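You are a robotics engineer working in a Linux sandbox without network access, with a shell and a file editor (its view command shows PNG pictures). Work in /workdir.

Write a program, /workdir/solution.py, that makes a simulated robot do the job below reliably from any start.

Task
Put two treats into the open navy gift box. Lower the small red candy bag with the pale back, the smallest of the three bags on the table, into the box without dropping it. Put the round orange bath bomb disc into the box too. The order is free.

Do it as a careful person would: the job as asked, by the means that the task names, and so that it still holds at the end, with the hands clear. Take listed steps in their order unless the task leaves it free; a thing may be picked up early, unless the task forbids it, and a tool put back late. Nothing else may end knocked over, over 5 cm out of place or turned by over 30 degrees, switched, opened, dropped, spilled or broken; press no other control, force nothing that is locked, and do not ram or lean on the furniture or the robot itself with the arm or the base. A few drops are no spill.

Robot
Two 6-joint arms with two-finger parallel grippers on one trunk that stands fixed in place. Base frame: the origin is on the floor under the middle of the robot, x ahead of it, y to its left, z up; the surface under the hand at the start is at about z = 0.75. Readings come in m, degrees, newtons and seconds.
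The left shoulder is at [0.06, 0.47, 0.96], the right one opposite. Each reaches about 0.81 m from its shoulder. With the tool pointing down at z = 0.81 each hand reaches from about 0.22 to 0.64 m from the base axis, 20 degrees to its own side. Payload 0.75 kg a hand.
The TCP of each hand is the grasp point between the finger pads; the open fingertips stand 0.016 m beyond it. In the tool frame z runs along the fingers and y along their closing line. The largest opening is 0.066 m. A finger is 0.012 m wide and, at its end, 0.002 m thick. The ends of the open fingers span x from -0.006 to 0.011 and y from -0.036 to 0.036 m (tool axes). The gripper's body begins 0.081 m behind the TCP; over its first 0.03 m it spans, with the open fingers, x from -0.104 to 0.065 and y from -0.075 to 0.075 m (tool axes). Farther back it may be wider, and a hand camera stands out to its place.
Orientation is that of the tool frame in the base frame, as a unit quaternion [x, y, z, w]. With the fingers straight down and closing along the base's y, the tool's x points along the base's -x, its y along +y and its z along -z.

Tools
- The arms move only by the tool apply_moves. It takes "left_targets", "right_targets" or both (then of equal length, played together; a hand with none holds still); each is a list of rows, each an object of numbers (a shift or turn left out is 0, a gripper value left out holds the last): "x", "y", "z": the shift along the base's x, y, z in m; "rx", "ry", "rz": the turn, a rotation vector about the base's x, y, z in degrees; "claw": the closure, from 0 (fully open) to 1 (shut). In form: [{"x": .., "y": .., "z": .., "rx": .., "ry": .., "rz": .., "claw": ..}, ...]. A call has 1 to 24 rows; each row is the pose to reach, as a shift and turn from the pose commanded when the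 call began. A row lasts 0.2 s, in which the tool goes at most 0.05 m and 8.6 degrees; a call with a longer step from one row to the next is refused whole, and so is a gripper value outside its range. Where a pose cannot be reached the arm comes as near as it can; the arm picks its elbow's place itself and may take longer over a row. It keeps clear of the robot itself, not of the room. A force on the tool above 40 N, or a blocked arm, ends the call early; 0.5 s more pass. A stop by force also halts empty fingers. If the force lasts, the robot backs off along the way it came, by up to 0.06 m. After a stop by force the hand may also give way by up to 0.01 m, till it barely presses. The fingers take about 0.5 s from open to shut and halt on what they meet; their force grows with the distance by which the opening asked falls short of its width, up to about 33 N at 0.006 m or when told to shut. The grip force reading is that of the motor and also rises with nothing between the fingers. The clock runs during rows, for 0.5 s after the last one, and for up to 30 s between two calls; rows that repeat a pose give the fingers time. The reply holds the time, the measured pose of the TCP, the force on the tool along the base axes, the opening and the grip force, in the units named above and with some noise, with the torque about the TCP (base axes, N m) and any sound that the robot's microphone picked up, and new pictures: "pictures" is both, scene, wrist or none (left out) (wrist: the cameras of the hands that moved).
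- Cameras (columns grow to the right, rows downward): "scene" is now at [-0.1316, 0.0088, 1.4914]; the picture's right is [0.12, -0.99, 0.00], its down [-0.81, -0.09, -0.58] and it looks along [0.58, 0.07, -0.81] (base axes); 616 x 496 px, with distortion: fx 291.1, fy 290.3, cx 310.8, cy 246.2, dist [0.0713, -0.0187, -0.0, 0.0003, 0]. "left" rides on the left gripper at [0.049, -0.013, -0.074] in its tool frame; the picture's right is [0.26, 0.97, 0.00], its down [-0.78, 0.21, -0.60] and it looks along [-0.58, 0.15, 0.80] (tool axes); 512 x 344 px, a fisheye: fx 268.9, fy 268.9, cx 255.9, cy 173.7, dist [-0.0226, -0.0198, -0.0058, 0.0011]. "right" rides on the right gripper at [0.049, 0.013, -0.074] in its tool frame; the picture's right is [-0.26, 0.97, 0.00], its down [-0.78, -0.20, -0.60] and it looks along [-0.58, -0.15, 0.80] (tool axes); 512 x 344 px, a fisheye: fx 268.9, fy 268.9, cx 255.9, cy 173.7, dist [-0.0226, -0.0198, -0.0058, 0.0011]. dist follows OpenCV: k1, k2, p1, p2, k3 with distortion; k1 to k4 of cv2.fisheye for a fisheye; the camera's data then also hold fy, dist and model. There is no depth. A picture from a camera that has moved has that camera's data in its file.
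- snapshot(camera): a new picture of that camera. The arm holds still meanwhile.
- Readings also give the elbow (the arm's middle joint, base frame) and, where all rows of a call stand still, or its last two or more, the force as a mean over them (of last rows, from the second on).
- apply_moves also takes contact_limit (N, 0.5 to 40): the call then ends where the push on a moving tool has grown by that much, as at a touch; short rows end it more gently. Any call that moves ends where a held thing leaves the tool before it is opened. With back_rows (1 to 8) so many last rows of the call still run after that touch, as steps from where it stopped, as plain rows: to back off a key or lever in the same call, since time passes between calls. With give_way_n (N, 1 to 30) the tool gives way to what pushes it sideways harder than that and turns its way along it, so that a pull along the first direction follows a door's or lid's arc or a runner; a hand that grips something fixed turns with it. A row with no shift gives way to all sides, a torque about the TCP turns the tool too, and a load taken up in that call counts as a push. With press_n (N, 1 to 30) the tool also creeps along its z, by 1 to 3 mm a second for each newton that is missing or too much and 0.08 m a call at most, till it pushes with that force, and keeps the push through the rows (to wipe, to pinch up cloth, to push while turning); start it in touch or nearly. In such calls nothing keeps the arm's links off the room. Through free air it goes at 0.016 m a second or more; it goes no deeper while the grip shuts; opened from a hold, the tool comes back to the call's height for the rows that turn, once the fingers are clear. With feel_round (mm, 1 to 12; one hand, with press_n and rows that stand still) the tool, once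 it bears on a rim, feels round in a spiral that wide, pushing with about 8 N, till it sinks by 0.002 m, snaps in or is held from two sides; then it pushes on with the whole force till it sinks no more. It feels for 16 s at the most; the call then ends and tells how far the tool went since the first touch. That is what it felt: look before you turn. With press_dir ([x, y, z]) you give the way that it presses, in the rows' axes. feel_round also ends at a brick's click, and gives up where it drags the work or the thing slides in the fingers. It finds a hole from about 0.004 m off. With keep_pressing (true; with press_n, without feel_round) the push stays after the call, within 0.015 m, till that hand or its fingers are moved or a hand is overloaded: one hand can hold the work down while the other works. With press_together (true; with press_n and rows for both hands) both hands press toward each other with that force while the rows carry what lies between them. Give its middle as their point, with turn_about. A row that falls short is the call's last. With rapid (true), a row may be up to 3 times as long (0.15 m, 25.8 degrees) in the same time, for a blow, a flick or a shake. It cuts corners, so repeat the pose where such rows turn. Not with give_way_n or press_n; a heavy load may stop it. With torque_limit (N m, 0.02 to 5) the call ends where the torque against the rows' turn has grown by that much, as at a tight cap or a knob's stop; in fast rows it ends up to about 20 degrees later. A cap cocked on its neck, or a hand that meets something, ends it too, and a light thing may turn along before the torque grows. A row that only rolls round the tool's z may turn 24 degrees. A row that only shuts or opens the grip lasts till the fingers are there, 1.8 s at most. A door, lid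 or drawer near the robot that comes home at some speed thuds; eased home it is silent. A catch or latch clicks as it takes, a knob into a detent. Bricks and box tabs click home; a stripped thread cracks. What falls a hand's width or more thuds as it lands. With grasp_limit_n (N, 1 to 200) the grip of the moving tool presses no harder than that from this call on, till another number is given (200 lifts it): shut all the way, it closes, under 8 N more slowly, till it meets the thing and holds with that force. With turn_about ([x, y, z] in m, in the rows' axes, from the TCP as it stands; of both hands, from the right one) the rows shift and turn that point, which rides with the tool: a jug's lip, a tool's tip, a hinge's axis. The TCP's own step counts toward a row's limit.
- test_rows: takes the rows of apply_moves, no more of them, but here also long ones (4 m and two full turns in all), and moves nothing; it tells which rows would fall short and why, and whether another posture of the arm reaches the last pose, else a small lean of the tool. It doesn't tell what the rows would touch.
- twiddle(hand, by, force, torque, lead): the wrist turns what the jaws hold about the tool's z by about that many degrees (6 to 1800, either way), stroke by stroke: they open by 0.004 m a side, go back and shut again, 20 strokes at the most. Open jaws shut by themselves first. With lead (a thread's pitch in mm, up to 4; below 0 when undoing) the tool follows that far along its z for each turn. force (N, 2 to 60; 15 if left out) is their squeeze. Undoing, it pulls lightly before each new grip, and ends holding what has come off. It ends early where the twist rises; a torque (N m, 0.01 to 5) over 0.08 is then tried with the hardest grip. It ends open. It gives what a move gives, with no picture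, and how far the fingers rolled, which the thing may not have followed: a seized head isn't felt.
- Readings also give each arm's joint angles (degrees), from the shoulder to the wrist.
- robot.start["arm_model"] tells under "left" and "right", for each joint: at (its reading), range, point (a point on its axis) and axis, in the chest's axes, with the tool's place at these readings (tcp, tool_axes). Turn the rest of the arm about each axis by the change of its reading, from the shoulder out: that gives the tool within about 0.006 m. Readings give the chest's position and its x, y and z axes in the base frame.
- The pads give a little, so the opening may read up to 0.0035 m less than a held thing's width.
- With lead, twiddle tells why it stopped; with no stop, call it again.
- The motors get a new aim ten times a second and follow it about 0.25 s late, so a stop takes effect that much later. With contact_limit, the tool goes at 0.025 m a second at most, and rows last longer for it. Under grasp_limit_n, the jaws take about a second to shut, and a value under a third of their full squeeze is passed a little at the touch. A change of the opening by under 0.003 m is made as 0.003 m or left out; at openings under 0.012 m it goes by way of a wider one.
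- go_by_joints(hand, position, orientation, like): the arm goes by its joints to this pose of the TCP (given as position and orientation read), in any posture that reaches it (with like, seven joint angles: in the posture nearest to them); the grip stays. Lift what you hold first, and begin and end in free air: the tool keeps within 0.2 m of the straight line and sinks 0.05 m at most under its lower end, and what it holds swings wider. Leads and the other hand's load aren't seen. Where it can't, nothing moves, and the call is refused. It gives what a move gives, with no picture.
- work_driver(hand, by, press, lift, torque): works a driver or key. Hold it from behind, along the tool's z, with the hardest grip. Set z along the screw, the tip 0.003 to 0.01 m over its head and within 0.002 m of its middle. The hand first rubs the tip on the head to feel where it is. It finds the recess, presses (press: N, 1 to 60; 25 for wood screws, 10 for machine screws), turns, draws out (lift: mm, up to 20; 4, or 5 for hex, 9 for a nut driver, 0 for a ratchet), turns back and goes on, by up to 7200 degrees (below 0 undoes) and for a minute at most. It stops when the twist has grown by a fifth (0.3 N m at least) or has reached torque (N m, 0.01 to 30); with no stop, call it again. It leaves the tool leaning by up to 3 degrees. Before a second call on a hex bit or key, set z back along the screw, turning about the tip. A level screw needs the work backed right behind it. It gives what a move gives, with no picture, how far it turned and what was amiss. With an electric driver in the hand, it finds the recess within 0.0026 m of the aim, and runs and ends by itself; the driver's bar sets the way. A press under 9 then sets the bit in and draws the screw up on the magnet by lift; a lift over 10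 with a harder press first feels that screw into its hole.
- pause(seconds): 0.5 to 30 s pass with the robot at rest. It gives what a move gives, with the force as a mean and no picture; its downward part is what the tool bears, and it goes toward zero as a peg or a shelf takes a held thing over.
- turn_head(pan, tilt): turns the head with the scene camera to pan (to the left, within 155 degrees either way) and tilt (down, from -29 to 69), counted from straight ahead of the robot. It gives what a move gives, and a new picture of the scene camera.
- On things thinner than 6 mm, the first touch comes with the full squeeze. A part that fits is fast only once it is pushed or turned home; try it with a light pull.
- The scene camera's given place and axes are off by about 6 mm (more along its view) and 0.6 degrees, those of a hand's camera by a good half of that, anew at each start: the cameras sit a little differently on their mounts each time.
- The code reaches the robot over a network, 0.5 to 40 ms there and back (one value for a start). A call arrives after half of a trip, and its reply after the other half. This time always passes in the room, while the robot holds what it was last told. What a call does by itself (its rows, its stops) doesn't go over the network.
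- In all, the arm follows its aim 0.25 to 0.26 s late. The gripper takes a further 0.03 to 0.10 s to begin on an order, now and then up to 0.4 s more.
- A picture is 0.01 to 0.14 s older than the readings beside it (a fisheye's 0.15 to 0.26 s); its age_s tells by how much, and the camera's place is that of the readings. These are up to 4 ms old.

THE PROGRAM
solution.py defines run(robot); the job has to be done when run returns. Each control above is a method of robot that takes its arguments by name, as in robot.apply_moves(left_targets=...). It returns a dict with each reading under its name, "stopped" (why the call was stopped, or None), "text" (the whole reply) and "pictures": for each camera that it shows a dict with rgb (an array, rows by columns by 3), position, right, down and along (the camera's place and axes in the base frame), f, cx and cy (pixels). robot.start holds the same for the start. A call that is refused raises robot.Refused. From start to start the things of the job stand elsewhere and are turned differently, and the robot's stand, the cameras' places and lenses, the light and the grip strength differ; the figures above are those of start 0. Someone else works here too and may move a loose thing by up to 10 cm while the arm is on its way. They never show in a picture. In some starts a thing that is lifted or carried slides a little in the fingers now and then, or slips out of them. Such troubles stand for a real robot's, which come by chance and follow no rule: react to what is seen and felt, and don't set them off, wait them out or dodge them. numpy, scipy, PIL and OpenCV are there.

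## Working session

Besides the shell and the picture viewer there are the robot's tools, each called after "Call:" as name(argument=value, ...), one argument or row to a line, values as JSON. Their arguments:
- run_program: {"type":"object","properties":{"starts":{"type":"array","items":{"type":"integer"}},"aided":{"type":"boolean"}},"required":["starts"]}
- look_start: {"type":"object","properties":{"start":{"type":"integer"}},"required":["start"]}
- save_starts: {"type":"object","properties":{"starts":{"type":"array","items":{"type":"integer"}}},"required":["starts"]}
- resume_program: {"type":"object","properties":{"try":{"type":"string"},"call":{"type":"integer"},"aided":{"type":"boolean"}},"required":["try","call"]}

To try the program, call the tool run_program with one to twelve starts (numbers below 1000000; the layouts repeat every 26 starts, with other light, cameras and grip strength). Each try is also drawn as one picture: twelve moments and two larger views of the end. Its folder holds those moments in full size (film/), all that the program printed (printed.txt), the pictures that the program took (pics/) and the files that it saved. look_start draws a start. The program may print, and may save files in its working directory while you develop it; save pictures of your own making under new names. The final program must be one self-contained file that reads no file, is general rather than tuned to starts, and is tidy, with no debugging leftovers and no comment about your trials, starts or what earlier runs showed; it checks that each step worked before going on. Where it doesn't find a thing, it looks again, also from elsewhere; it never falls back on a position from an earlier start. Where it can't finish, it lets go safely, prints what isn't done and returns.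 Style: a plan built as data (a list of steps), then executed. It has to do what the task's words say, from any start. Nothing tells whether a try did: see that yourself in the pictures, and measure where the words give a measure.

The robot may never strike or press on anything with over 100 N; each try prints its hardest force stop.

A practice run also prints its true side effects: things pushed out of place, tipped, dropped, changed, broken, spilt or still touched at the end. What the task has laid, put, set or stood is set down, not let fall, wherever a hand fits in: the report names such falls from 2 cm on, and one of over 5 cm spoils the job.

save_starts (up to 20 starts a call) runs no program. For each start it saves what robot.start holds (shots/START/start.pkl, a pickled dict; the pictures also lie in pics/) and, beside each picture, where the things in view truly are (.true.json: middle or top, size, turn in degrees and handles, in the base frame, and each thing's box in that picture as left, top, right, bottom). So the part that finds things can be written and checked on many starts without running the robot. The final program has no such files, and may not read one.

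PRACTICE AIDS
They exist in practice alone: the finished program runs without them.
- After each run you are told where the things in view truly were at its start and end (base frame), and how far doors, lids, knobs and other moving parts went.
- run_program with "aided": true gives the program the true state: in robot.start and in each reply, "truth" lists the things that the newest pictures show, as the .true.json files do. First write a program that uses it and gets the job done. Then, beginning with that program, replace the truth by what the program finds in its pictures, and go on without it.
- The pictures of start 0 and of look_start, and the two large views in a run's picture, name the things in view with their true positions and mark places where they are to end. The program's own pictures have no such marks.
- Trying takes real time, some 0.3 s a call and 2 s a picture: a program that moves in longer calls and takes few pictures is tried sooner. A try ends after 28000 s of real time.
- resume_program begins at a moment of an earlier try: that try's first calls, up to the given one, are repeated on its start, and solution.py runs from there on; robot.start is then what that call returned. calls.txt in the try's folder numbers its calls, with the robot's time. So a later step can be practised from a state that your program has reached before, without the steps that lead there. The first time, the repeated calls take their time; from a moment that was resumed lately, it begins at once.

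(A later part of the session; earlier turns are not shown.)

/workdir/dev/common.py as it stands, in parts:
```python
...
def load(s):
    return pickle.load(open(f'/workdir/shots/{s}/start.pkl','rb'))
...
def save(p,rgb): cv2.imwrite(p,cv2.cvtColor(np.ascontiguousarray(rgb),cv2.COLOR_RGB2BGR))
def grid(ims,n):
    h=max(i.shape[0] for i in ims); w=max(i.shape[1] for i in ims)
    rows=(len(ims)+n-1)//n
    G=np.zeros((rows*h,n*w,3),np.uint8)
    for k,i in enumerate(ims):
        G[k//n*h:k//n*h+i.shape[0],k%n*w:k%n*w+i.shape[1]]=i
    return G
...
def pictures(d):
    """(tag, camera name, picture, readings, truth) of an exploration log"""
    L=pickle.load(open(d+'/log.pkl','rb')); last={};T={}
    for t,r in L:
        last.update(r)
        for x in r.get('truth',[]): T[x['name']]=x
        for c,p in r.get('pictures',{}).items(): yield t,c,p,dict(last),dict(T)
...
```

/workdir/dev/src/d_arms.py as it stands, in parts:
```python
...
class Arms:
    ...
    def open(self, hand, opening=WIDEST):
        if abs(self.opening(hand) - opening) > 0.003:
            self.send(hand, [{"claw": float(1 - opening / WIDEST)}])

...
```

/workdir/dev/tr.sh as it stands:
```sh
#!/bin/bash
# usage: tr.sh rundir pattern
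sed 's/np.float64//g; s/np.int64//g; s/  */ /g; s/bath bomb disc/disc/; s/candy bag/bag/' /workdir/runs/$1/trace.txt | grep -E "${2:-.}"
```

Call:
run_program(
  starts=[0,9,10,13,17,18,22,23],
  aided=true,
)

```text
start 0: the program ran to its end; ended at 147 s after 110 calls; force stops 0; side effects: none; picture: runs/010_start0/film.png
truly, at the start (base frame, m): candy bag middle [0.384, 0.299, 0.835], turned 25.0 degrees; navy gift box middle [0.494, 0.051, 0.816], turned 102.0 degrees; bath bomb disc middle [0.368, -0.259, 0.773], turned -93.0 degrees; bath bomb box flap middle [0.577, 0.189, 0.803], turned to 0.0 degrees (shut 0.0, open 150.0); pouch of crispy chocolates middle [0.55, 0.465, 0.845], turned 78.0 degrees; black bath bomb box middle [0.602, 0.065, 0.804], turned 101.0 degrees; pouch of peanut butter cups middle [0.695, 0.375, 0.847], turned 68.0 degrees
truly, at the end (base frame, m): candy bag middle [0.452, 0.044, 0.839], turned 104.0 degrees; navy gift box middle [0.494, 0.051, 0.816], turned 102.0 degrees; bath bomb disc middle [0.527, 0.09, 0.777], turned 105.0 degrees; boo stamp middle [0.335, -0.56, 0.786], turned 100.0 degrees; treat tub middle [0.375, 0.605, 0.785], turned 90.0 degrees; ink pad lid middle [0.312, -0.46, 0.753], turned to 180.0 degrees (shut 0.0, open 180.0); ink pad middle [0.384, -0.46, 0.757], turned 90.0 degrees; pumpkin lamp middle [0.375, -0.7, 0.824], turned 90.0 degrees; pouch of crispy chocolates middle [0.55, 0.465, 0.845], turned 78.0 degrees; candy jar lid middle [0.55, 0.65, 0.862], turned 90.0 degrees; wooden gift tag middle [0.445, -0.565, 0.752], turned 84.0 degrees; candy corn plush toy middle [0.695, -0.54, 0.843]; candy jar middle [0.55, 0.65, 0.807], turned 90.0 degrees
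truly, parts that move: bath bomb box flap turns from 0 (shut) to 150 (open) degrees: 0 at the start, 0 to 0 on the way, 0 at the end; ink pad lid turns from 0 (shut) to 180 (open) degrees: 180 at the start, 180 to 180 on the way, 180 at the end

start 9: the program ran to its end; ended at 111 s after 82 calls; force stops 0; side effects: none; picture: runs/010_start9/film.png
truly, at the start (base frame, m): candy bag middle [0.359, 0.191, 0.835], turned 111.0 degrees; navy gift box middle [0.522, -0.066, 0.816], turned 102.0 degrees; bath bomb disc middle [0.302, -0.251, 0.773], turned 143.0 degrees; black bath bomb box middle [0.63, -0.052, 0.804], turned 101.0 degrees; bath bomb box flap middle [0.605, 0.072, 0.803], turned to 0.0 degrees (shut 0.0, open 150.0)
truly, at the end (base frame, m): candy bag middle [0.506, -0.073, 0.839], turned 103.0 degrees; navy gift box middle [0.522, -0.066, 0.816], turned 102.0 degrees; bath bomb disc middle [0.569, -0.076, 0.777], turned 104.0 degrees; treat tub middle [0.375, 0.555, 0.785], turned 90.0 degrees; boo stamp middle [0.335, -0.61, 0.786], turned 100.0 degrees; ink pad lid middle [0.312, -0.51, 0.753], turned to 180.0 degrees (shut 0.0, open 180.0); ink pad middle [0.384, -0.51, 0.757], turned 90.0 degrees; candy jar lid middle [0.55, 0.6, 0.862], turned 90.0 degrees; pouch of crispy chocolates middle [0.55, 0.415, 0.845], turned 78.0 degrees; pumpkin lamp middle [0.375, -0.75, 0.824], turned 90.0 degrees; wooden gift tag middle [0.445, -0.615, 0.752], turned 84.0 degrees; candy jar middle [0.55, 0.6, 0.807], turned 90.0 degrees; kitchen scale middle [0.415, 0.725, 0.759], turned 90.0 degrees; candy corn plush toy middle [0.695, -0.589, 0.843]
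truly, parts that move: bath bomb box flap turns from 0 (shut) to 150 (open) degrees: 0 at the start, 0 to 0 on the way, 0 at the end; ink pad lid turns from 0 (shut) to 180 (open) degrees: 180 at the start, 180 to 180 on the way, 180 at the end

start 10: the program ran to its end; ended at 148 s after 111 calls; force stops 0; side effects: bath bomb disc was let fall 2 cm into its place; picture: runs/010_start10/film.png
truly, at the start (base frame, m): candy bag middle [0.421, 0.318, 0.835], turned 145.0 degrees; navy gift box middle [0.606, 0.034, 0.816], turned 102.0 degrees; bath bomb disc middle [0.43, -0.218, 0.773], turned -132.0 degrees; ink pad lid middle [0.362, -0.41, 0.753], turned to 180.0 degrees (shut 0.0, open 180.0)
truly, at the end (base frame, m): candy bag middle [0.637, 0.044, 0.839], turned 106.0 degrees; navy gift box middle [0.602, 0.036, 0.816], turned 102.0 degrees; bath bomb disc middle [0.585, 0.049, 0.777], turned -84.0 degrees; boo stamp middle [0.385, -0.51, 0.786], turned 100.0 degrees; pumpkin lamp middle [0.425, -0.65, 0.824], turned 90.0 degrees; ink pad lid middle [0.362, -0.41, 0.753], turned to 180.0 degrees (shut 0.0, open 180.0); treat tub middle [0.425, 0.655, 0.785], turned 90.0 degrees; ink pad middle [0.434, -0.41, 0.757], turned 90.0 degrees; pouch of crispy chocolates middle [0.6, 0.515, 0.845], turned 78.0 degrees; wooden gift tag middle [0.495, -0.515, 0.752], turned 84.0 degrees; candy jar lid middle [0.6, 0.7, 0.862], turned 90.0 degrees
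truly, parts that move: ink pad lid turns from 0 (shut) to 180 (open) degrees: 180 at the start, 180 to 180 on the way, 180 at the end; pumpkin lamp button slides from 0 (shut) to 2 (open) mm: -0 at the start, -0 to -0 on the way, -0 at the end; bath bomb box flap turns from 0 (shut) to 150 (open) degrees: 0 at the start, 0 to 0 on the way, 0 at the end

start 13: the program ran to its end; ended at 104 s after 80 calls; force stops 0; side effects: none; picture: runs/010_start13/film.png
truly, at the start (base frame, m): candy bag middle [0.359, 0.38, 0.835], turned -19.0 degrees; navy gift box middle [0.43, 0.034, 0.816], turned 102.0 degrees; bath bomb disc middle [0.419, -0.117, 0.773], turned -104.0 degrees; black bath bomb box middle [0.538, 0.048, 0.804], turned 101.0 degrees; bath bomb box flap middle [0.513, 0.172, 0.803], turned to 0.0 degrees (shut 0.0, open 150.0)
truly, at the end (base frame, m): candy bag middle [0.4, 0.023, 0.839], turned 102.0 degrees; navy gift box middle [0.431, 0.034, 0.816], turned 102.0 degrees; bath bomb disc middle [0.477, 0.025, 0.777], turned -73.0 degrees; boo stamp middle [0.335, -0.51, 0.786], turned 100.0 degrees; pumpkin lamp middle [0.375, -0.65, 0.824], turned 90.0 degrees; ink pad lid middle [0.312, -0.41, 0.753], turned to 180.0 degrees (shut 0.0, open 180.0); treat tub middle [0.375, 0.655, 0.785], turned 90.0 degrees; ink pad middle [0.384, -0.41, 0.757], turned 90.0 degrees; pouch of crispy chocolates middle [0.55, 0.515, 0.845], turned 78.0 degrees; wooden gift tag middle [0.445, -0.515, 0.752], turned 84.0 degrees; candy jar lid middle [0.55, 0.7, 0.862], turned 90.0 degrees; candy corn plush toy middle [0.695, -0.49, 0.843]
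truly, parts that move: bath bomb box flap turns from 0 (shut) to 150 (open) degrees: 0 at the start, 0 to 0 on the way, 0 at the end; ink pad lid turns from 0 (shut) to 180 (open) degrees: 180 at the start, 180 to 180 on the way, 180 at the end

start 17: the program ran to its end; ended at 155 s after 115 calls; force stops 0; side effects: none; picture: runs/010_start17/film.png
truly, at the start (base frame, m): candy bag middle [0.371, 0.404, 0.835], turned 176.0 degrees; navy gift box middle [0.514, 0.132, 0.816], turned 102.0 degrees; bath bomb disc middle [0.563, -0.043, 0.773], turned 4.0 degrees
truly, at the end (base frame, m): candy bag middle [0.481, 0.124, 0.839], turned -73.0 degrees; navy gift box middle [0.515, 0.133, 0.816], turned 101.0 degrees; bath bomb disc middle [0.554, 0.166, 0.777], turned 104.0 degrees; boo stamp middle [0.385, -0.51, 0.786], turned 100.0 degrees; pumpkin lamp middle [0.425, -0.65, 0.824], turned 90.0 degrees; ink pad lid middle [0.362, -0.41, 0.753], turned to 180.0 degrees (shut 0.0, open 180.0); treat tub middle [0.425, 0.655, 0.785], turned 90.0 degrees; ink pad middle [0.434, -0.41, 0.757], turned 90.0 degrees; wooden gift tag middle [0.495, -0.515, 0.752], turned 84.0 degrees; pouch of crispy chocolates middle [0.6, 0.515, 0.845], turned 78.0 degrees; candy jar lid middle [0.6, 0.7, 0.862], turned 90.0 degrees
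truly, parts that move: ink pad lid turns from 0 (shut) to 180 (open) degrees: 180 at the start, 180 to 180 on the way, 180 at the end; bath bomb box flap turns from 0 (shut) to 150 (open) degrees: 0 at the start, 0 to 0 on the way, 0 at the end

start 18: the program ran to its end; ended at 128 s after 90 calls; force stops 1, the hardest at 40 N; side effects: none; picture: runs/010_start18/film.png
truly, at the start (base frame, m): candy bag middle [0.568, 0.294, 0.835], turned 172.0 degrees; navy gift box middle [0.588, 0.034, 0.816], turned 102.0 degrees; bath bomb disc middle [0.411, -0.134, 0.773], turned -78.0 degrees; ink pad lid middle [0.312, -0.41, 0.753], turned to 180.0 degrees (shut 0.0, open 180.0)
truly, at the end (base frame, m): candy bag middle [0.617, 0.016, 0.901], turned 118.0 degrees; navy gift box middle [0.596, -0.003, 0.816], turned 101.0 degrees; bath bomb disc middle [0.567, 0.037, 0.777], turned -83.0 degrees; boo stamp middle [0.335, -0.51, 0.786], turned 100.0 degrees; pumpkin lamp middle [0.375, -0.65, 0.824], turned 90.0 degrees; ink pad lid middle [0.312, -0.41, 0.753], turned to 180.0 degrees (shut 0.0, open 180.0); ink pad middle [0.384, -0.41, 0.757], turned 90.0 degrees; treat tub middle [0.375, 0.655, 0.785], turned 90.0 degrees; pouch of crispy chocolates middle [0.55, 0.515, 0.845], turned 78.0 degrees; wooden gift tag middle [0.445, -0.515, 0.752], turned 84.0 degrees; candy corn plush toy middle [0.695, -0.489, 0.843]; candy jar lid middle [0.55, 0.7, 0.862], turned 90.0 degrees
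truly, parts that move: ink pad lid turns from 0 (shut) to 180 (open) degrees: 180 at the start, 180 to 180 on the way, 180 at the end; bath bomb box flap turns from 0 (shut) to 150 (open) degrees: 0 at the start, 0 to 0 on the way, 0 at the end
trouble the left arm stopped in row 1 (left hand): the force on the tool passed its limit at 40 N (the readings are from after the stop); the commanded pose i
EXC RuntimeError('bag lies')

start 22: the program ran to its end; ended at 120 s after 84 calls; force stops 0; side effects: none; picture: runs/010_start22/film.png
truly, at the start (base frame, m): candy bag middle [0.367, 0.278, 0.835], turned -62.0 degrees; navy gift box middle [0.464, 0.063, 0.816], turned 102.0 degrees; bath bomb disc middle [0.375, -0.035, 0.773], turned -99.0 degrees; pouch of crispy chocolates middle [0.55, 0.415, 0.845], turned 78.0 degrees; bath bomb box flap middle [0.577, 0.185, 0.803], turned to 0.0 degrees (shut 0.0, open 150.0); black bath bomb box middle [0.602, 0.061, 0.804], turned 101.0 degrees; treat tub middle [0.375, 0.555, 0.785], turned 90.0 degrees
truly, at the end (base frame, m): candy bag middle [0.502, 0.054, 0.839], turned -54.0 degrees; navy gift box middle [0.488, 0.07, 0.816], turned 102.0 degrees; bath bomb disc middle [0.476, 0.013, 0.777], turned 10.0 degrees; treat tub middle [0.375, 0.555, 0.785], turned 90.0 degrees; boo stamp middle [0.335, -0.61, 0.786], turned 100.0 degrees; ink pad lid middle [0.312, -0.51, 0.753], turned to 180.0 degrees (shut 0.0, open 180.0); ink pad middle [0.384, -0.51, 0.757], turned 90.0 degrees; candy jar lid middle [0.55, 0.6, 0.862], turned 90.0 degrees; pouch of crispy chocolates middle [0.55, 0.415, 0.845], turned 78.0 degrees; pumpkin lamp middle [0.375, -0.75, 0.824], turned 90.0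 degrees; wooden gift tag middle [0.445, -0.615, 0.752], turned 84.0 degrees; candy jar middle [0.55, 0.6, 0.807], turned 90.0 degrees; kitchen scale middle [0.415, 0.725, 0.759], turned 90.0 degrees; candy corn plush toy middle [0.695, -0.59, 0.843]
truly, parts that move: bath bomb box flap turns from 0 (shut) to 150 (open) degrees: 0 at the start, 0 to 0 on the way, 0 at the end; ink pad lid turns from 0 (shut) to 180 (open) degrees: 180 at the start, 180 to 180 on the way, 180 at the end

start 23: the program ran to its end; ended at 101 s after 80 calls; force stops 0; side effects: none; picture: runs/010_start23/film.png
truly, at the start (base frame, m): candy bag middle [0.5, 0.232, 0.835], turned 62.0 degrees; navy gift box middle [0.494, -0.072, 0.816], turned 102.0 degrees; bath bomb disc middle [0.496, -0.223, 0.773], turned -17.0 degrees; candy jar lid middle [0.55, 0.65, 0.862], turned 90.0 degrees; treat tub middle [0.375, 0.605, 0.785], turned 90.0 degrees; kitchen scale middle [0.415, 0.775, 0.759], turned 90.0 degrees; candy jar middle [0.55, 0.65, 0.807], turned 90.0 degrees; kitchen scale tare button middle [0.501, 0.83, 0.769], slid to -0.0 (shut 0.0, open 0.002); pouch of crispy chocolates middle [0.55, 0.465, 0.845], turned 78.0 degrees; tumbler lid middle [0.715, 0.565, 0.92], turned 100.0 degrees; wrapped peanut butter cup middle [0.635, 0.785, 0.762], turned 170.0 degrees; wrapped peanut butter cup middle [0.647, 0.75, 0.762], turned -150.0 degrees; candy bowl middle [0.67, 0.775, 0.781], turned 90.0 degrees; black bath bomb box middle [0.602, -0.058, 0.804], turned 101.0 degrees; wrapped peanut butter cup middle [0.667, 0.779, 0.762], turned 90.0 degrees; wrapped peanut butter cup middle [0.659, 0.809, 0.762], turned 130.0 degrees
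truly, at the end (base frame, m): candy bag middle [0.53, -0.058, 0.839], turned 107.0 degrees; navy gift box middle [0.494, -0.072, 0.816], turned 102.0 degrees; bath bomb disc middle [0.467, -0.025, 0.777], turned 8.0 degrees; boo stamp middle [0.335, -0.56, 0.786], turned 100.0 degrees; treat tub middle [0.375, 0.605, 0.785], turned 90.0 degrees; ink pad lid middle [0.312, -0.46, 0.753], turned to 180.0 degrees (shut 0.0, open 180.0); ink pad middle [0.384, -0.46, 0.757], turned 90.0 degrees; pumpkin lamp middle [0.375, -0.7, 0.824], turned 90.0 degrees; pouch of crispy chocolates middle [0.55, 0.465, 0.845], turned 78.0 degrees; candy jar lid middle [0.55, 0.65, 0.862], turned 90.0 degrees; wooden gift tag middle [0.445, -0.565, 0.752], turned 84.0 degrees; candy corn plush toy middle [0.695, -0.539, 0.843]; candy jar middle [0.55, 0.65, 0.807], turned 90.0 degrees
truly, parts that move: kitchen scale tare button slides from 0 (shut) to 2 (open) mm: -0 at the start, -0 to -0 on the way, -0 at the end; ink pad lid turns from 0 (shut) to 180 (open) degrees: 180 at the start, 180 to 180 on the way, 180 at the end; bath bomb box flap turns from 0 (shut) to 150 (open) degrees: 0 at the start, 0 to 0 on the way, 0 at the end
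```

```bash
cd /workdir; dev/tr.sh 010_start18 | tail -n +9 | grep -vE "hover|in0.[358]|out" | cut -c1-330; echo; for s in 0 9 10 13 17 22 23; do echo == $s; dev/tr.sh 010_start$s "route|way|lifted|bottom" | sed 's/err.*w 0/w 0/' | cut -c1-150; done
```

```text
 45.4 entry l [0.551 0.065 0.926] err [ -2. -1. -17.] [ 0.8 1.3 -0.2] F [ 16. -11. 2.] w 0.0151 | in tool [-1. 1. 19.] -78.0 22 foot 0.876 | box [0.588, 0.034] 102.0
 46.1 entry l [0.556 0.067 0.949] err [ 2. -0. 6.] [-0.3 -0.5 0.1] F [ 2. -2. -5.] w 0.0151 | in tool [-0. 1. 19.] -77.0 22 foot 0.9 | box [0.588, 0.034] 102.0
 50.7 in0.12 l [0.553 0.067 0.831] err [-2. 1. -0.] [ 0.3 0.1 -0.3] F [-24. 19. -1.] w 0.0151 | in tool [ 0. 1. 19.] -80.0 25 foot 0.781 | box [0.588, 0.034] 102.0
 51.7 in0 l [0.555 0.064 0.819] err [-0. -1. 3.] [-0.3 0. -0.2] F [-28. 21. 3.] w 0.0151 | in tool [-1. 1. 19.] -80.0 25 foot 0.768 | box [0.588, 0.034] 102.0
 52.5 bottom l [0.556 0.064 0.816] err [ 1. -1. 5.] [-0.4 -0.3 0.4] F [-9. 7. 11.] w 0.0151 | in tool [-0. 1. 18.] -79.0 25 foot 0.766 | box [0.589, 0.034] 102.0
 58.8 after l [0.56 0.064 0.953] err [ 6. -3. 11.] [-0.7 -1.1 0.2] F [ 31. -24. 5.] w 0.0659 | in tool [-72. 27. 159.] -81.0 0 foot 0.754 | box [0.588, 0.034] 102.0
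 66.9 grasp bag left Grasp(lean=(65), flip=(0), tip=(0), opening=0.066, cost=(21.06387794036708))
 83.0 down l [0.559 0.297 0.889] err [ 0. 1. -1.] [-0. -0. 0.4] F [-12. 6. 4.] w 0.0659 | in tool [-45. 1. 31.] 172.0 0 foot 0.75 | box [0.588, 0.034] 102.0
 85.5 lifted l [0.54 0.296 0.908] err [-1. -2. -5.] [-0. 0.6 -0. ] F [ 13. -5. -11.] w 0.0101 | in tool [-45. -5. 30.] 174.0 0 foot 0.769 | box [0.588, 0.034] 102.0
 85.5 way 5.0 [ 2. -3. 3.] [ -3. -39. 0.] [0.192 0.009]
108.3 entry l [0.605 0.056 1.055] err [ 1. -1. -11.] [0.9 0.6 1.1] F [ 32. -15. 1.] w 0.0066 | in tool [-67. 2. 52.] 105.0 22 foot 0.87 | box [0.588, 0.034] 102.0
109.3 entry l [0.606 0.068 1.072] err [ 0. -2. 2.] [-0.1 -0.2 -0.1] F [ -0. -0. -10.] w 0.0066 | in tool [-67. 2. 51.] 104.0 22 foot 0.886 | box [0.588, 0.034] 102.0
114.5 in0.12 l [0.616 0.066 0.976] err [ 3. 2. 34.] [-2.8 -1.2 1. ] F [-20. 14. 20.] w 0.0067 | in tool [-53. 9. 67.] 104.0 41 foot 0.796 | box [0.601, -0.003] 99.0
116.0 in0 l [0.618 0.063 0.933] err [5. 0. 8.] [-0.3 -1.8 0. ] F [-20. 14. 23.] w 0.015 | in tool [-10. 6. 58.] 95.0 48 foot 0.797 | box [0.601, -0.003] 99.0
116.7 bottom l [0.618 0.064 0.927] err [4. 1. 6.] [-0.4 -0.9 0.4] F [14. -0. 26.] w 0.016 | in tool [-4. 6. 57.] 93.0 48 foot 0.796 | box [0.601, -0.003] 99.0
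117.6 STOP clock: 117.6
left_position: [0.6102, 0.0641, 0.8883]
left_orientation: [0.659, -0.522, 0.428, 0.332]
left_contact_force: [-12.4, 5.9, 1.7]
left_mean force: [9.67, 0.5, 21.37]
left_ft_torque: [0.13, 0.14, -0.06]
left_grip_width: 0.0402
left_grasp_force: 0.4
left_joint angles: [24.3, 54.5, 0.0, 57.9, 76.9, 47.4, 80.6]
left_elbow: [0.3139, 0.3551, 1.085]
right_position: [0.2822, -0.4996, 1.1015]
right_orientation: [-0.001, 1.0, 0.002, 0.002]
right_contact_force: [-0.2, 0.0, -0.1]
right_mean force: [-0.9, -0.16, 0.5]
right_ft_torque: [0.01, 0.01, -0.05]
right_grip_width: 0.0659
right_grasp_force: 
117.6 TROUBLE the left arm stopped in row 1 (left hand): the force on the tool passed its limit at 40 N (the readings are from after the stop); the commanded pose is now the measured one
117.6 trouble l [0.61 0.064 0.888] err [0. 0. 0.] [0. 0. 0.] F [-12. 6. 2.] w 0.0402 | in tool [32. 0. 42.] 116.0 48 foot 0.793 | box [0.6, -0.003] 99.0
119.2 trouble l [0.61 0.064 0.888] err [0. 0. 0.] [0. 0. 0.] F [-12. 6. 2.] w 0.0402 | in tool [33. 0. 42.] 116.0 47 foot 0.793 | box [0.6, -0.003] 99.0
127.6 Traceback (most recent call last):
 File "solution.py", line 643, in run
 J.survey(); treat=J.scene.treats[name]
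 ~~~~~~~~^^
 File "solution.py", line 574, in survey
 s.scene=Scene(s.true('gift box'),{n:s.true(n) for n in(DISC.name,BAG.name)})
 ~~~~~~^^^
 File "solution.py", line 563, in true
 if t['tilt']>30: raise RuntimeError('bag lies')
 ^^^^^^^^^^^^^^^^^^^^^^^^^^^^^^
RuntimeError: bag lies

== 0
 11.7 route disc right 0.0 ('left', 0, (5.790357165853894))
 33.3 lifted r [ 0.366 -0.259 0.829] w 0.0151 | in tool [-2. -1. 20.] -92.0 1 foot 0.785 | box [0.494, 0.051] 102.0
 56.7 route disc left 0 None
 76.6 lifted l [ 0.365 -0.009 0.828] w 0.0151 | in tool [-1. 6. 16.] 15.0 0 foot 0.789 | box [0.494, 0.051] 102.0
 76.6 way 5.9 [ 0. -13. 2.] [ 32. -33. 0.] [ 5.75 -0. ]
 91.7 bottom l [0.515 0.084 0.798] w 0.0151 | in tool [-5. -2. 18.] 105.0 12 foot 0.756 | box [0.494, 0.051] 102.0
106.6 route bag left 25 None
120.3 lifted l [0.398 0.307 0.925] w 0.0122 | in tool [-22. -2. 55.] 26.0 4 foot 0.778 | box [0.494, 0.051] 102.0
120.3 way 3.1 [-0. -0. 0.] [-0. 34. 0.] [0.437 0.001]
136.5 bottom l [0.46 0.039 0.906] w 0.0122 | in tool [-30. -1. 56.] 103.0 7 foot 0.752 | box [0.494, 0.051] 102.0
== 9
 13.3 route disc right 0 None
 32.2 lifted r [ 0.307 -0.249 0.829] w 0.015 | in tool [-2. 1. 19.] 145.0 0 foot 0.786 | box [0.522, -0.066] 102.0
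 32.2 way 8.9 [-179. -13. -9.] [-24. -36. 0.] [3.335 0.013]
 48.5 bottom r [ 0.559 -0.084 0.799] w 0.015 | in tool [-2. -0. 20.] 105.0 16 foot 0.752 | box [0.522, -0.066] 102.0
 63.6 route bag left 60 None
 82.7 lifted l [0.349 0.217 0.913] w 0.0107 | in tool [-41. -18. 33.] 119.0 8 foot 0.774 | box [0.522, -0.066] 102.0
 82.7 way 2.8 [-0. 1. -0.] [ 0. 11. 0.] [ 0. -0.]
 99.7 bottom l [ 0.51 -0.069 0.893] w 0.0107 | in tool [-45. -11. 29.] 107.0 9 foot 0.753 | box [0.522, -0.066] 102.0
== 10
 13.6 route disc right 0.0 ('left', 0, (65.04753667603158))
 35.2 lifted r [ 0.439 -0.223 0.826] w 0.0151 | in tool [ 0. 4. 19.] -131.0 5 foot 0.782 | box [0.606, 0.034] 102.0
 56.5 route disc left 0 None
 73.9 lifted l [0.378 0.002 0.822] w 0.0151 | in tool [-2. -2. 22.] -97.0 1 foot 0.776 | box [0.606, 0.034] 102.0
 73.9 way 60.1 [-0. -5. 22.] [25. 18. 23.] [2.024 0.015]
 87.8 bottom l [0.581 0.063 0.826] w 0.0151 | in tool [-1. 0. 24.] -87.0 22 foot 0.771 | box [0.606, 0.034] 102.0
102.3 route bag left 65 None
119.8 lifted l [0.398 0.332 0.915] w 0.0121 | in tool [-44. 0. 31.] 145.0 0 foot 0.777 | box [0.602, 0.036] 102.0
119.8 way 8.8 [ 1. -6. -0.] [ -1. -37. 0.] [5.537 0. ]
138.2 bottom l [0.623 0.043 0.899] w 0.0121 | in tool [-51. 0. 30.] 103.0 5 foot 0.753 | box [0.602, 0.036] 102.0
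== 13
 13.2 route disc right 15 None
 33.5 lifted r [ 0.414 -0.134 0.82 ] w 0.0152 | in tool [-2. 1. 20.] -103.0 2 foot 0.776 | box [0.43, 0.034] 102.0
 33.5 way 8.8 [-180. -13. 4.] [-19. -36. 0.] [6.049 0.002]
 47.9 bottom r [0.467 0.022 0.799] w 0.0152 | in tool [-3. 0. 20.] -78.0 14 foot 0.753 | box [0.431, 0.034] 102.0
 62.3 route bag left 15 None
 75.9 lifted l [0.369 0.377 0.93 ] w 0.0136 | in tool [-13. -1. 55.] -18.0 2 foot 0.788 | box [0.431, 0.034] 102.0
 75.9 way 3.4 [-0. -1. 1.] [-1. 32. 0.] [0.722 0.001]
 93.5 bottom l [0.392 0.019 0.901] w 0.0133 | in tool [-19. -7. 60.] 102.0 0 foot 0.754 | box [0.431, 0.034] 102.0
== 17
 11.9 route disc right 25.0 ('left', 0, (4.106598270333267))
 35.4 lifted r [ 0.54 -0.049 0.815] w 0.0151 | in tool [-0. -6. 22.] 7.0 3 foot 0.771 | box [0.514, 0.132] 102.0
 66.3 route disc left 0 None
 85.4 lifted l [ 0.377 -0. 0.827] w 0.0151 | in tool [ 0. 2. 17.] 82.0 0 foot 0.787 | box [0.514, 0.132] 102.0
 85.4 way 4.9 [ -0. -12. 0.] [ 28. -35. 0.] [-0.008 -0. ]
 99.1 bottom l [0.544 0.164 0.796] w 0.0151 | in tool [-2. 2. 15.] 105.0 13 foot 0.754 | box [0.515, 0.132] 102.0
113.7 route bag left 15 None
126.9 lifted l [0.38 0.405 0.931] w 0.0144 | in tool [-11. 3. 57.] -179.0 0 foot 0.788 | box [0.515, 0.133] 101.0
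126.9 way 2.8 [ 0. -1. 0.] [-0. 36. 0.] [0. 0.]
144.1 bottom l [0.485 0.133 0.894] w 0.0143 | in tool [-8. 6. 53.] -74.0 1 foot 0.754 | box [0.515, 0.133] 101.0
== 22
 11.7 route disc left -5 None
 32.1 lifted l [ 0.354 -0.034 0.82 ] w 0.0152 | in tool [-1. 3. 16.] -99.0 21 foot 0.779 | box [0.464, 0.063] 102.0
 32.1 way 7.3 [91. -5. 15.] [-43. 24. 0.] [0.971 0. ]
 53.7 bottom l [0.451 0.019 0.791] w 0.0152 | in tool [ 0. 1. 12.] 13.0 18 foot 0.753 | box [0.464, 0.063] 102.0
 69.8 route bag left 30 None
 85.1 lifted l [0.36 0.293 0.926] w 0.0121 | in tool [-27. 2. 53.] -60.0 1 foot 0.78 | box [0.464, 0.063] 102.0
 85.1 way 6.4 [90. 0. -0.] [19. 0. 0.] [ 0. -0.]
108.4 bottom l [0.431 0.078 0.899] w 0.0139 | in tool [52. 4. 16.] 9.0 58 foot 0.81 | box [0.494, 0.071] 102.0
== 23
 10.9 route disc right -15 None
 28.9 lifted r [ 0.511 -0.233 0.826] w 0.0151 | in tool [ 1. 1. 16.] -21.0 7 foot 0.786 | box [0.494, -0.072] 102.0
 28.9 way 7.9 [ 88. -13. -16.] [42. 25. 0.] [ 5.784 -0.001]
 42.6 bottom r [ 0.46 -0.035 0.796] w 0.0151 | in tool [ 1. 1. 16.] 3.0 22 foot 0.751 | box [0.494, -0.072] 102.0
 59.2 route bag left 60 None
 75.5 lifted l [0.514 0.257 0.913] w 0.0115 | in tool [-42. -6. 32.] 67.0 4 foot 0.774 | box [0.494, -0.072] 102.0
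 75.5 way 9.9 [ 0. -6. 0.] [ 5. -41. 0.] [0.023 0. ]
 91.0 bottom l [ 0.513 -0.056 0.897] w 0.0115 | in tool [-47. -10. 36.] 107.0 1 foot 0.754 | box [0.494, -0.072] 102.0
```

```bash
cd /workdir/dev; ./tr.sh 010_start22 | tail -12 | cut -c1-170; python3 - <<'EOF'
from common import *
L=pickle.load(open('../runs/010_start18/log.pkl','rb'))
for t,r in L:
    if 'clock' in r and 82<r['clock']<110 and 'left_position' in r:
        b=[x for x in r.get('truth',[]) if x['name']=='candy bag']
        print(r['clock'],r['left_position'],r['left_joint angles'],r['left_grip_width'],r['left_grasp_force'],[(x['centre'],x['yaw'],x['tilt']) for x in b])
ims=[]
for s in (18,22,10):
  for t,c,p,r,T in pictures(f'../runs/010_start{s}'):
    if t in('lifted candy bag','entry1 candy bag'):
        im=p['rgb']
        if c=='scene': im=cv2.resize(im[90:290,160:460],None,fx=1.28,fy=1.28,interpolation=cv2.INTER_CUBIC)
        else: im=cv2.resize(im,None,fx=.75,fy=.75,interpolation=cv2.INTER_AREA)
        ims.append(im)
save('g0.png',grid(ims,4))
EOF
```

```text
 81.9 down l [0.365 0.282 0.895] err [ 0. -1. 2.] [ 0.1 -0.3 0.3] F [-12. 5. 2.] w 0.066 | in tool [-26. -0. 54.] -62.0 0 foot 0.75 | box [0.464, 0.063] 102.0
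 85.1 lifted l [0.36 0.293 0.926] err [-0. 2. 0.] [0.2 0.1 0.2] F [ -2. -1. -12.] w 0.0121 | in tool [-27. 2. 53.] -60.0 1 foot 0.78 | box [0.464, 0.063] 102.0
 85.1 way 6.4 [90. 0. -0.] [19. 0. 0.] [ 0. -0.]
 99.8 entry l [0.455 0.082 1.061] err [-2. -1. -8.] [-0.2 3.5 -0.5] F [ 22. -28. 10.] w 0.0112 | in tool [-6. 3. 73.] 13.0 28 foot 0.887 | box [0.464, 0.063] 102.0
101.0 entry l [0.429 0.078 1.053] err [-0. 1. 3.] [ 0.1 -0.3 0.3] F [ 16. -24. 7.] w 0.0112 | in tool [-7. 2. 73.] 15.0 30 foot 0.879 | box [0.464, 0.063] 102.0
102.2 in0.8 l [0.433 0.08 1.024] err [3. 3. 2.] [ 0.2 -0.4 0.3] F [ 1. -3. -4.] w 0.0112 | in tool [-8. 1. 72.] 15.0 30 foot 0.85 | box [0.464, 0.063] 102.0
103.5 in0.55 l [0.426 0.075 0.992] err [-4. -2. 7.] [-0.6 -0.4 -0.4] F [ 2. -5. 8.] w 0.0112 | in tool [-2. 0. 74.] 16.0 36 foot 0.82 | box [0.468, 0.064] 102.0
104.8 in0.3 l [0.43 0.073 0.971] err [-0. -4. 21.] [-1.9 -2.2 -1. ] F [ 2. -14. 26.] w 0.0112 | in tool [ 7. -4. 74.] 14.0 47 foot 0.805 | box [0.49, 0.07] 101.0
106.6 in0.12 l [0.433 0.076 0.933] err [ 2. -1. 10.] [-0.1 -0.8 -0.8] F [-3. -5. 26.] w 0.0139 | in tool [32. 2. 44.] 12.0 54 foot 0.808 | box [0.493, 0.07] 101.0
107.7 in0 l [0.432 0.078 0.905] err [ 2. 1. -1.] [ 0.2 0.2 -0. ] F [-0. -7. 24.] w 0.0143 | in tool [50. 4. 20.] 10.0 57 foot 0.81 | box [0.494, 0.07] 102.0
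108.4 bottom l [0.431 0.078 0.899] err [ 1. 1. -3.] [0.2 0.2 0.2] F [ 4. -9. 23.] w 0.0139 | in tool [52. 4. 16.] 9.0 58 foot 0.81 | box [0.494, 0.071] 102.0
111.9 after l [0.395 0.076 0.932] err [ -2. 2. -11.] [1. 1.5 0.1] F [ 2. -2. -6.] w 0.066 | in tool [ 46. 51. 126.] -54.0 0 foot 0.754 | box [0.488, 0.07] 102.0
82.2 [0.5516, 0.2969, 0.8919] [25.1, 21.6, 0.0, 121.7, -149.6, 31.0, -19.3] 0.0659 0.0 [([0.568, 0.294, 0.835], 172.0, 0)]
83.0 [0.5592, 0.2966, 0.8887] [25.0, 23.1, 0.0, 119.9, -148.2, 31.0, -20.5] 0.0659 0.2 [([0.568, 0.294, 0.835], 172.0, 0)]
84.1 [0.56, 0.2957, 0.8887] [25.0, 23.1, 0.0, 119.7, -148.3, 30.6, -20.4] 0.0104 27.9 [([0.569, 0.298, 0.835], 174.0, 1)]
85.5 [0.5396, 0.2957, 0.9078] [26.3, 17.7, 0.0, 123.5, -144.5, 29.3, -23.7] 0.0101 28.0 [([0.548, 0.299, 0.854], 174.0, 0)]
92.4 [0.5517, 0.2926, 1.1054] [26.5, -0.3, 0.0, 103.0, -50.9, 23.0, -113.0] 0.0101 28.2 [([0.551, 0.294, 1.043], -180.0, 9)]
96.9 [0.5917, 0.2504, 1.0757] [27.0, 13.6, 0.0, 83.1, -22.7, 36.4, -39.6] 0.0094 27.9 [([0.645, 0.233, 1.021], -81.0, 46)]
101.4 [0.6134, 0.1664, 1.0635] [26.7, 27.2, 0.0, 62.0, 9.2, 46.0, 29.0] 0.0083 27.3 [([0.621, 0.132, 0.986], -10.0, 26)]
106.2 [0.6128, 0.0768, 1.0963] [26.2, 42.4, 0.0, 35.9, 40.2, 58.2, 101.0] 0.0069 27.6 [([0.646, 0.057, 1.019], 85.0, 30)]
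108.3 [0.6047, 0.0564, 1.0552] [25.6, 43.0, 0.0, 48.0, 60.9, 51.8, 105.0] 0.0066 28.8 [([0.612, 0.036, 0.973], 105.0, 22)]
109.3 [0.6061, 0.0682, 1.0716] [24.1, 42.1, 0.0, 47.2, 62.2, 54.4, 103.9] 0.0066 28.3 [([0.614, 0.047, 0.99], 104.0, 22)]
```

View /workdir/dev/g0.png

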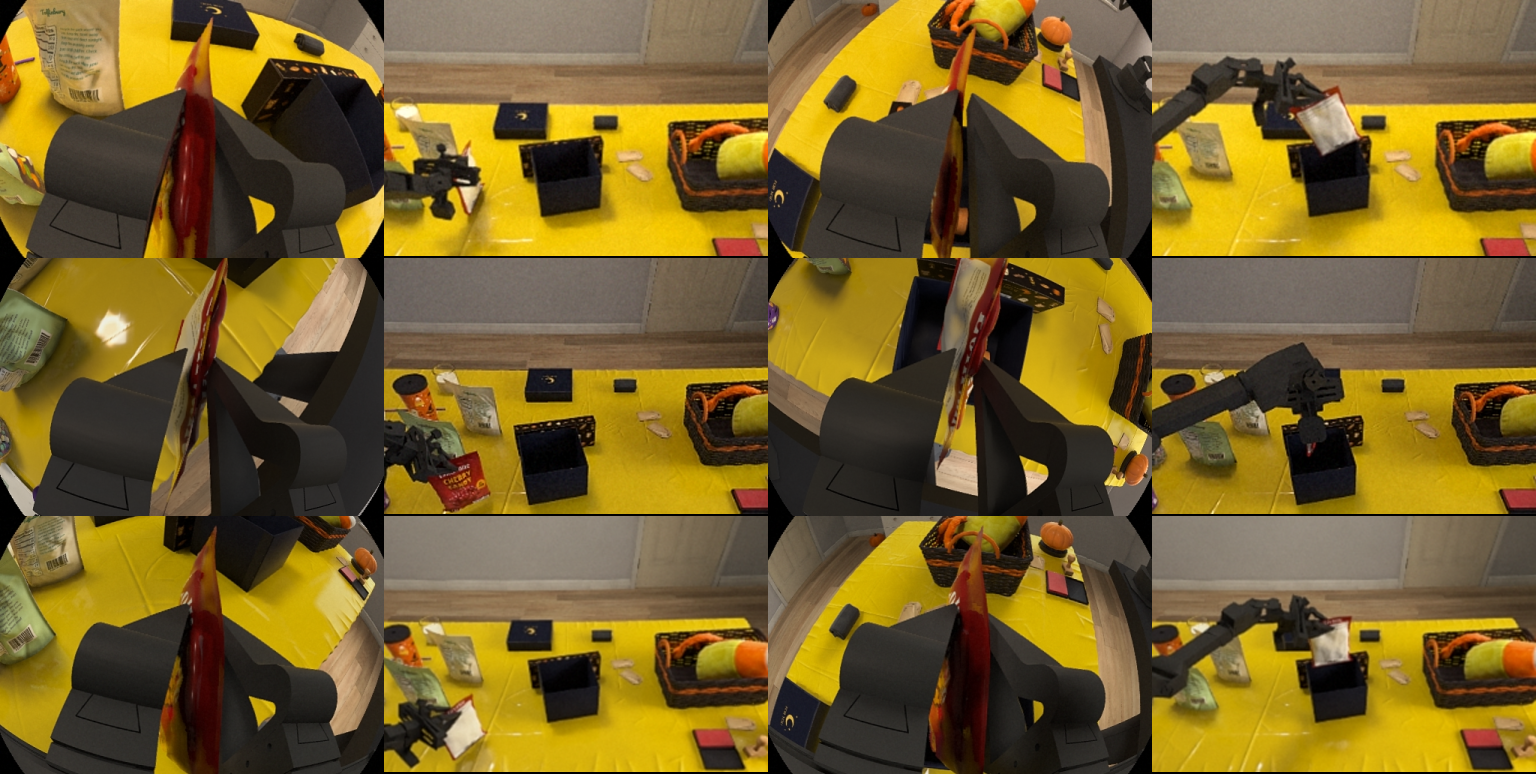

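```bash
cd /workdir/dev; python3 - <<'EOF'
from common import *
for d in ('003_start0','004_start0'):
    L=pickle.load(open(f'../runs/{d}/log.pkl','rb')); last=None
    print(d,len(L))
    for t,r in L:
        b=[(x['centre'][:2],x['yaw']) for x in r.get('truth',[]) if x['name']=='navy gift box']
        if 'clock' in r and b: print(' ',t,r['clock'],r['left_position'],r['right_position'],b)
EOF
cat ../runs/010_start0/calls.txt | head -8; ls ../runs/010_start0
```

```text
003_start0 17
  start 0.0 [0.3489, 0.2315, 1.0683] [0.2812, -0.0714, 1.1036] [([0.494, 0.051], 102.0)]
  head 1.1 [0.349, 0.2316, 1.0683] [0.2814, -0.0715, 1.1035] [([0.494, 0.051], 102.0)]
  go 2.6 [0.349, 0.2316, 1.0683] [0.3294, -0.1295, 1.01] [([0.494, 0.051], 102.0)]
  g0 5.9 [0.3579, 0.1614, 1.0536] [0.3287, -0.1306, 1.0097] [([0.494, 0.051], 102.0)]
  g45 7.8 [0.358, 0.1614, 1.0526] [0.3306, -0.1298, 1.0206] [([0.494, 0.051], 102.0)]
  g90 9.8 [0.3581, 0.1614, 1.0526] [0.3314, -0.131, 1.0219] [([0.494, 0.051], 102.0)]
  g135 11.7 [0.3582, 0.1614, 1.0525] [0.3305, -0.1294, 1.0218] [([0.494, 0.051], 102.0)]
  g170 13.4 [0.3583, 0.1614, 1.0524] [0.3306, -0.1295, 1.0198] [([0.494, 0.051], 102.0)]
  gshut 16.4 [0.3584, 0.1614, 1.0522] [0.3278, -0.1322, 1.0248] [([0.494, 0.051], 102.0)]
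  go 20.2 [0.3586, 0.1613, 1.052] [0.3284, -0.1295, 1.0265] [([0.494, 0.051], 102.0)]
  go 23.5 [0.254, 0.4968, 1.0953] [0.3285, -0.1294, 1.0263] [([0.494, 0.051], 102.0)]
  park 26.4 [0.2537, 0.4976, 1.096] [0.2533, -0.4986, 1.0953] [([0.494, 0.051], 102.0)]
004_start0 38
  start 0.0 [0.3489, 0.2315, 1.0683] [0.2812, -0.0714, 1.1036] [([0.494, 0.051], 102.0)]
  go 1.3 [0.3486, 0.2311, 1.0684] [0.2982, -0.1001, 0.9902] [([0.494, 0.051], 102.0)]
  go 4.7 [0.3, 0.1309, 1.0975] [0.2984, -0.101, 0.9893] [([0.494, 0.051], 102.0)]
  g0 6.4 [0.302, 0.0432, 0.9994] [0.2984, -0.1012, 0.9895] [([0.494, 0.051], 102.0)]
  r 7.7 [0.3018, 0.0431, 0.9987] [0.3005, -0.0993, 0.9752] [([0.494, 0.051], 102.0)]
  r 9.0 [0.3016, 0.0433, 0.9982] [0.2995, -0.1004, 0.9707] [([0.494, 0.051], 102.0)]
  r 12.7 [0.3011, 0.0434, 0.9968] [0.2986, -0.1022, 0.9786] [([0.494, 0.051], 102.0)]
  r 14.0 [0.301, 0.0434, 0.9965] [0.303, -0.0999, 0.9748] [([0.494, 0.051], 102.0)]
  r 17.6 [0.3008, 0.0434, 0.9959] [0.2993, -0.0993, 0.9674] [([0.494, 0.051], 102.0)]
  r 18.9 [0.3007, 0.0434, 0.9957] [0.2988, -0.1001, 0.9671] [([0.494, 0.051], 102.0)]
  r 22.4 [0.3006, 0.0434, 0.9952] [0.2998, -0.1014, 0.97] [([0.494, 0.051], 102.0)]
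  r 23.7 [0.3005, 0.0434, 0.995] [0.3004, -0.0994, 0.9699] [([0.494, 0.051], 102.0)]
  go 26.9 [0.3005, 0.0433, 0.9947] [0.3007, -0.0997, 0.9954] [([0.494, 0.051], 102.0)]
  r 30.6 [0.3004, 0.0434, 0.9942] [0.2998, -0.0999, 0.9772] [([0.494, 0.051], 102.0)]
  r 31.9 [0.3004, 0.0434, 0.9941] [0.2981, -0.0998, 0.9669] [([0.494, 0.051], 102.0)]
  r 33.2 [0.3004, 0.0434, 0.994] [0.2998, -0.1001, 0.9668] [([0.494, 0.051], 102.0)]
  r 34.5 [0.3003, 0.0433, 0.9939] [0.3006, -0.1006, 0.9671] [([0.494, 0.051], 102.0)]
  go 37.7 [0.3003, 0.0433, 0.9937] [0.3033, -0.1944, 1.0493] [([0.494, 0.051], 102.0)]
  go 39.0 [0.2986, 0.1218, 1.0871] [0.3034, -0.1948, 1.0496] [([0.494, 0.051], 102.0)]
  go 42.3 [0.3601, 0.2828, 1.1137] [0.3035, -0.1951, 1.0502] [([0.494, 0.051], 102.0)]
  bag 43.6 [0.385, 0.3017, 1.0256] [0.3035, -0.1952, 1.0504] [([0.494, 0.051], 102.0)]
  bag 44.7 [0.3869, 0.2991, 0.9523] [0.3035, -0.1953, 1.0506] [([0.494, 0.051], 102.0)]
  bag 47.9 [0.3781, 0.3002, 0.9523] [0.3035, -0.1955, 1.0513] [([0.494, 0.051], 102.0)]
  bag 50.7 [0.3818, 0.2994, 0.964] [0.3035, -0.1957, 1.0517] [([0.494, 0.051], 102.0)]
  bag 53.4 [0.3841, 0.2973, 0.9779] [0.3033, -0.196, 1.052] [([0.494, 0.051], 102.0)]
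  box 56.1 [0.4505, 0.1026, 0.9987] [0.3033, -0.1963, 1.0522] [([0.494, 0.051], 102.0)]
  box 57.2 [0.4681, 0.0819, 0.9214] [0.3032, -0.1963, 1.0523] [([0.483, 0.071], 102.0)]
  go 59.0 [0.4078, 0.1897, 1.0403] [0.3032, -0.1964, 1.0525] [([0.446, 0.137], 101.0)]
  disc 62.1 [0.4072, 0.191, 1.0404] [0.3653, -0.2603, 0.9118] [([0.446, 0.137], 101.0)]
  disc 63.2 [0.4071, 0.1912, 1.0405] [0.3656, -0.261, 0.8314] [([0.446, 0.137], 101.0)]
  disc 66.3 [0.4065, 0.1916, 1.0405] [0.3683, -0.2601, 0.8238] [([0.446, 0.137], 101.0)]
  disc 68.2 [0.4063, 0.1919, 1.0408] [0.3674, -0.2587, 0.824] [([0.446, 0.137], 101.0)]
1 4.3 s apply_moves
2 8.7 s apply_moves
3 10.6 s apply_moves
4 11.7 s turn_head
5 23.6 s apply_moves
6 25.7 s apply_moves
7 25.7 s snapshot
8 25.7 s snapshot
calls.txt
film
film.png
log.pkl
pics
printed.txt
solution.py
trace.txt
```

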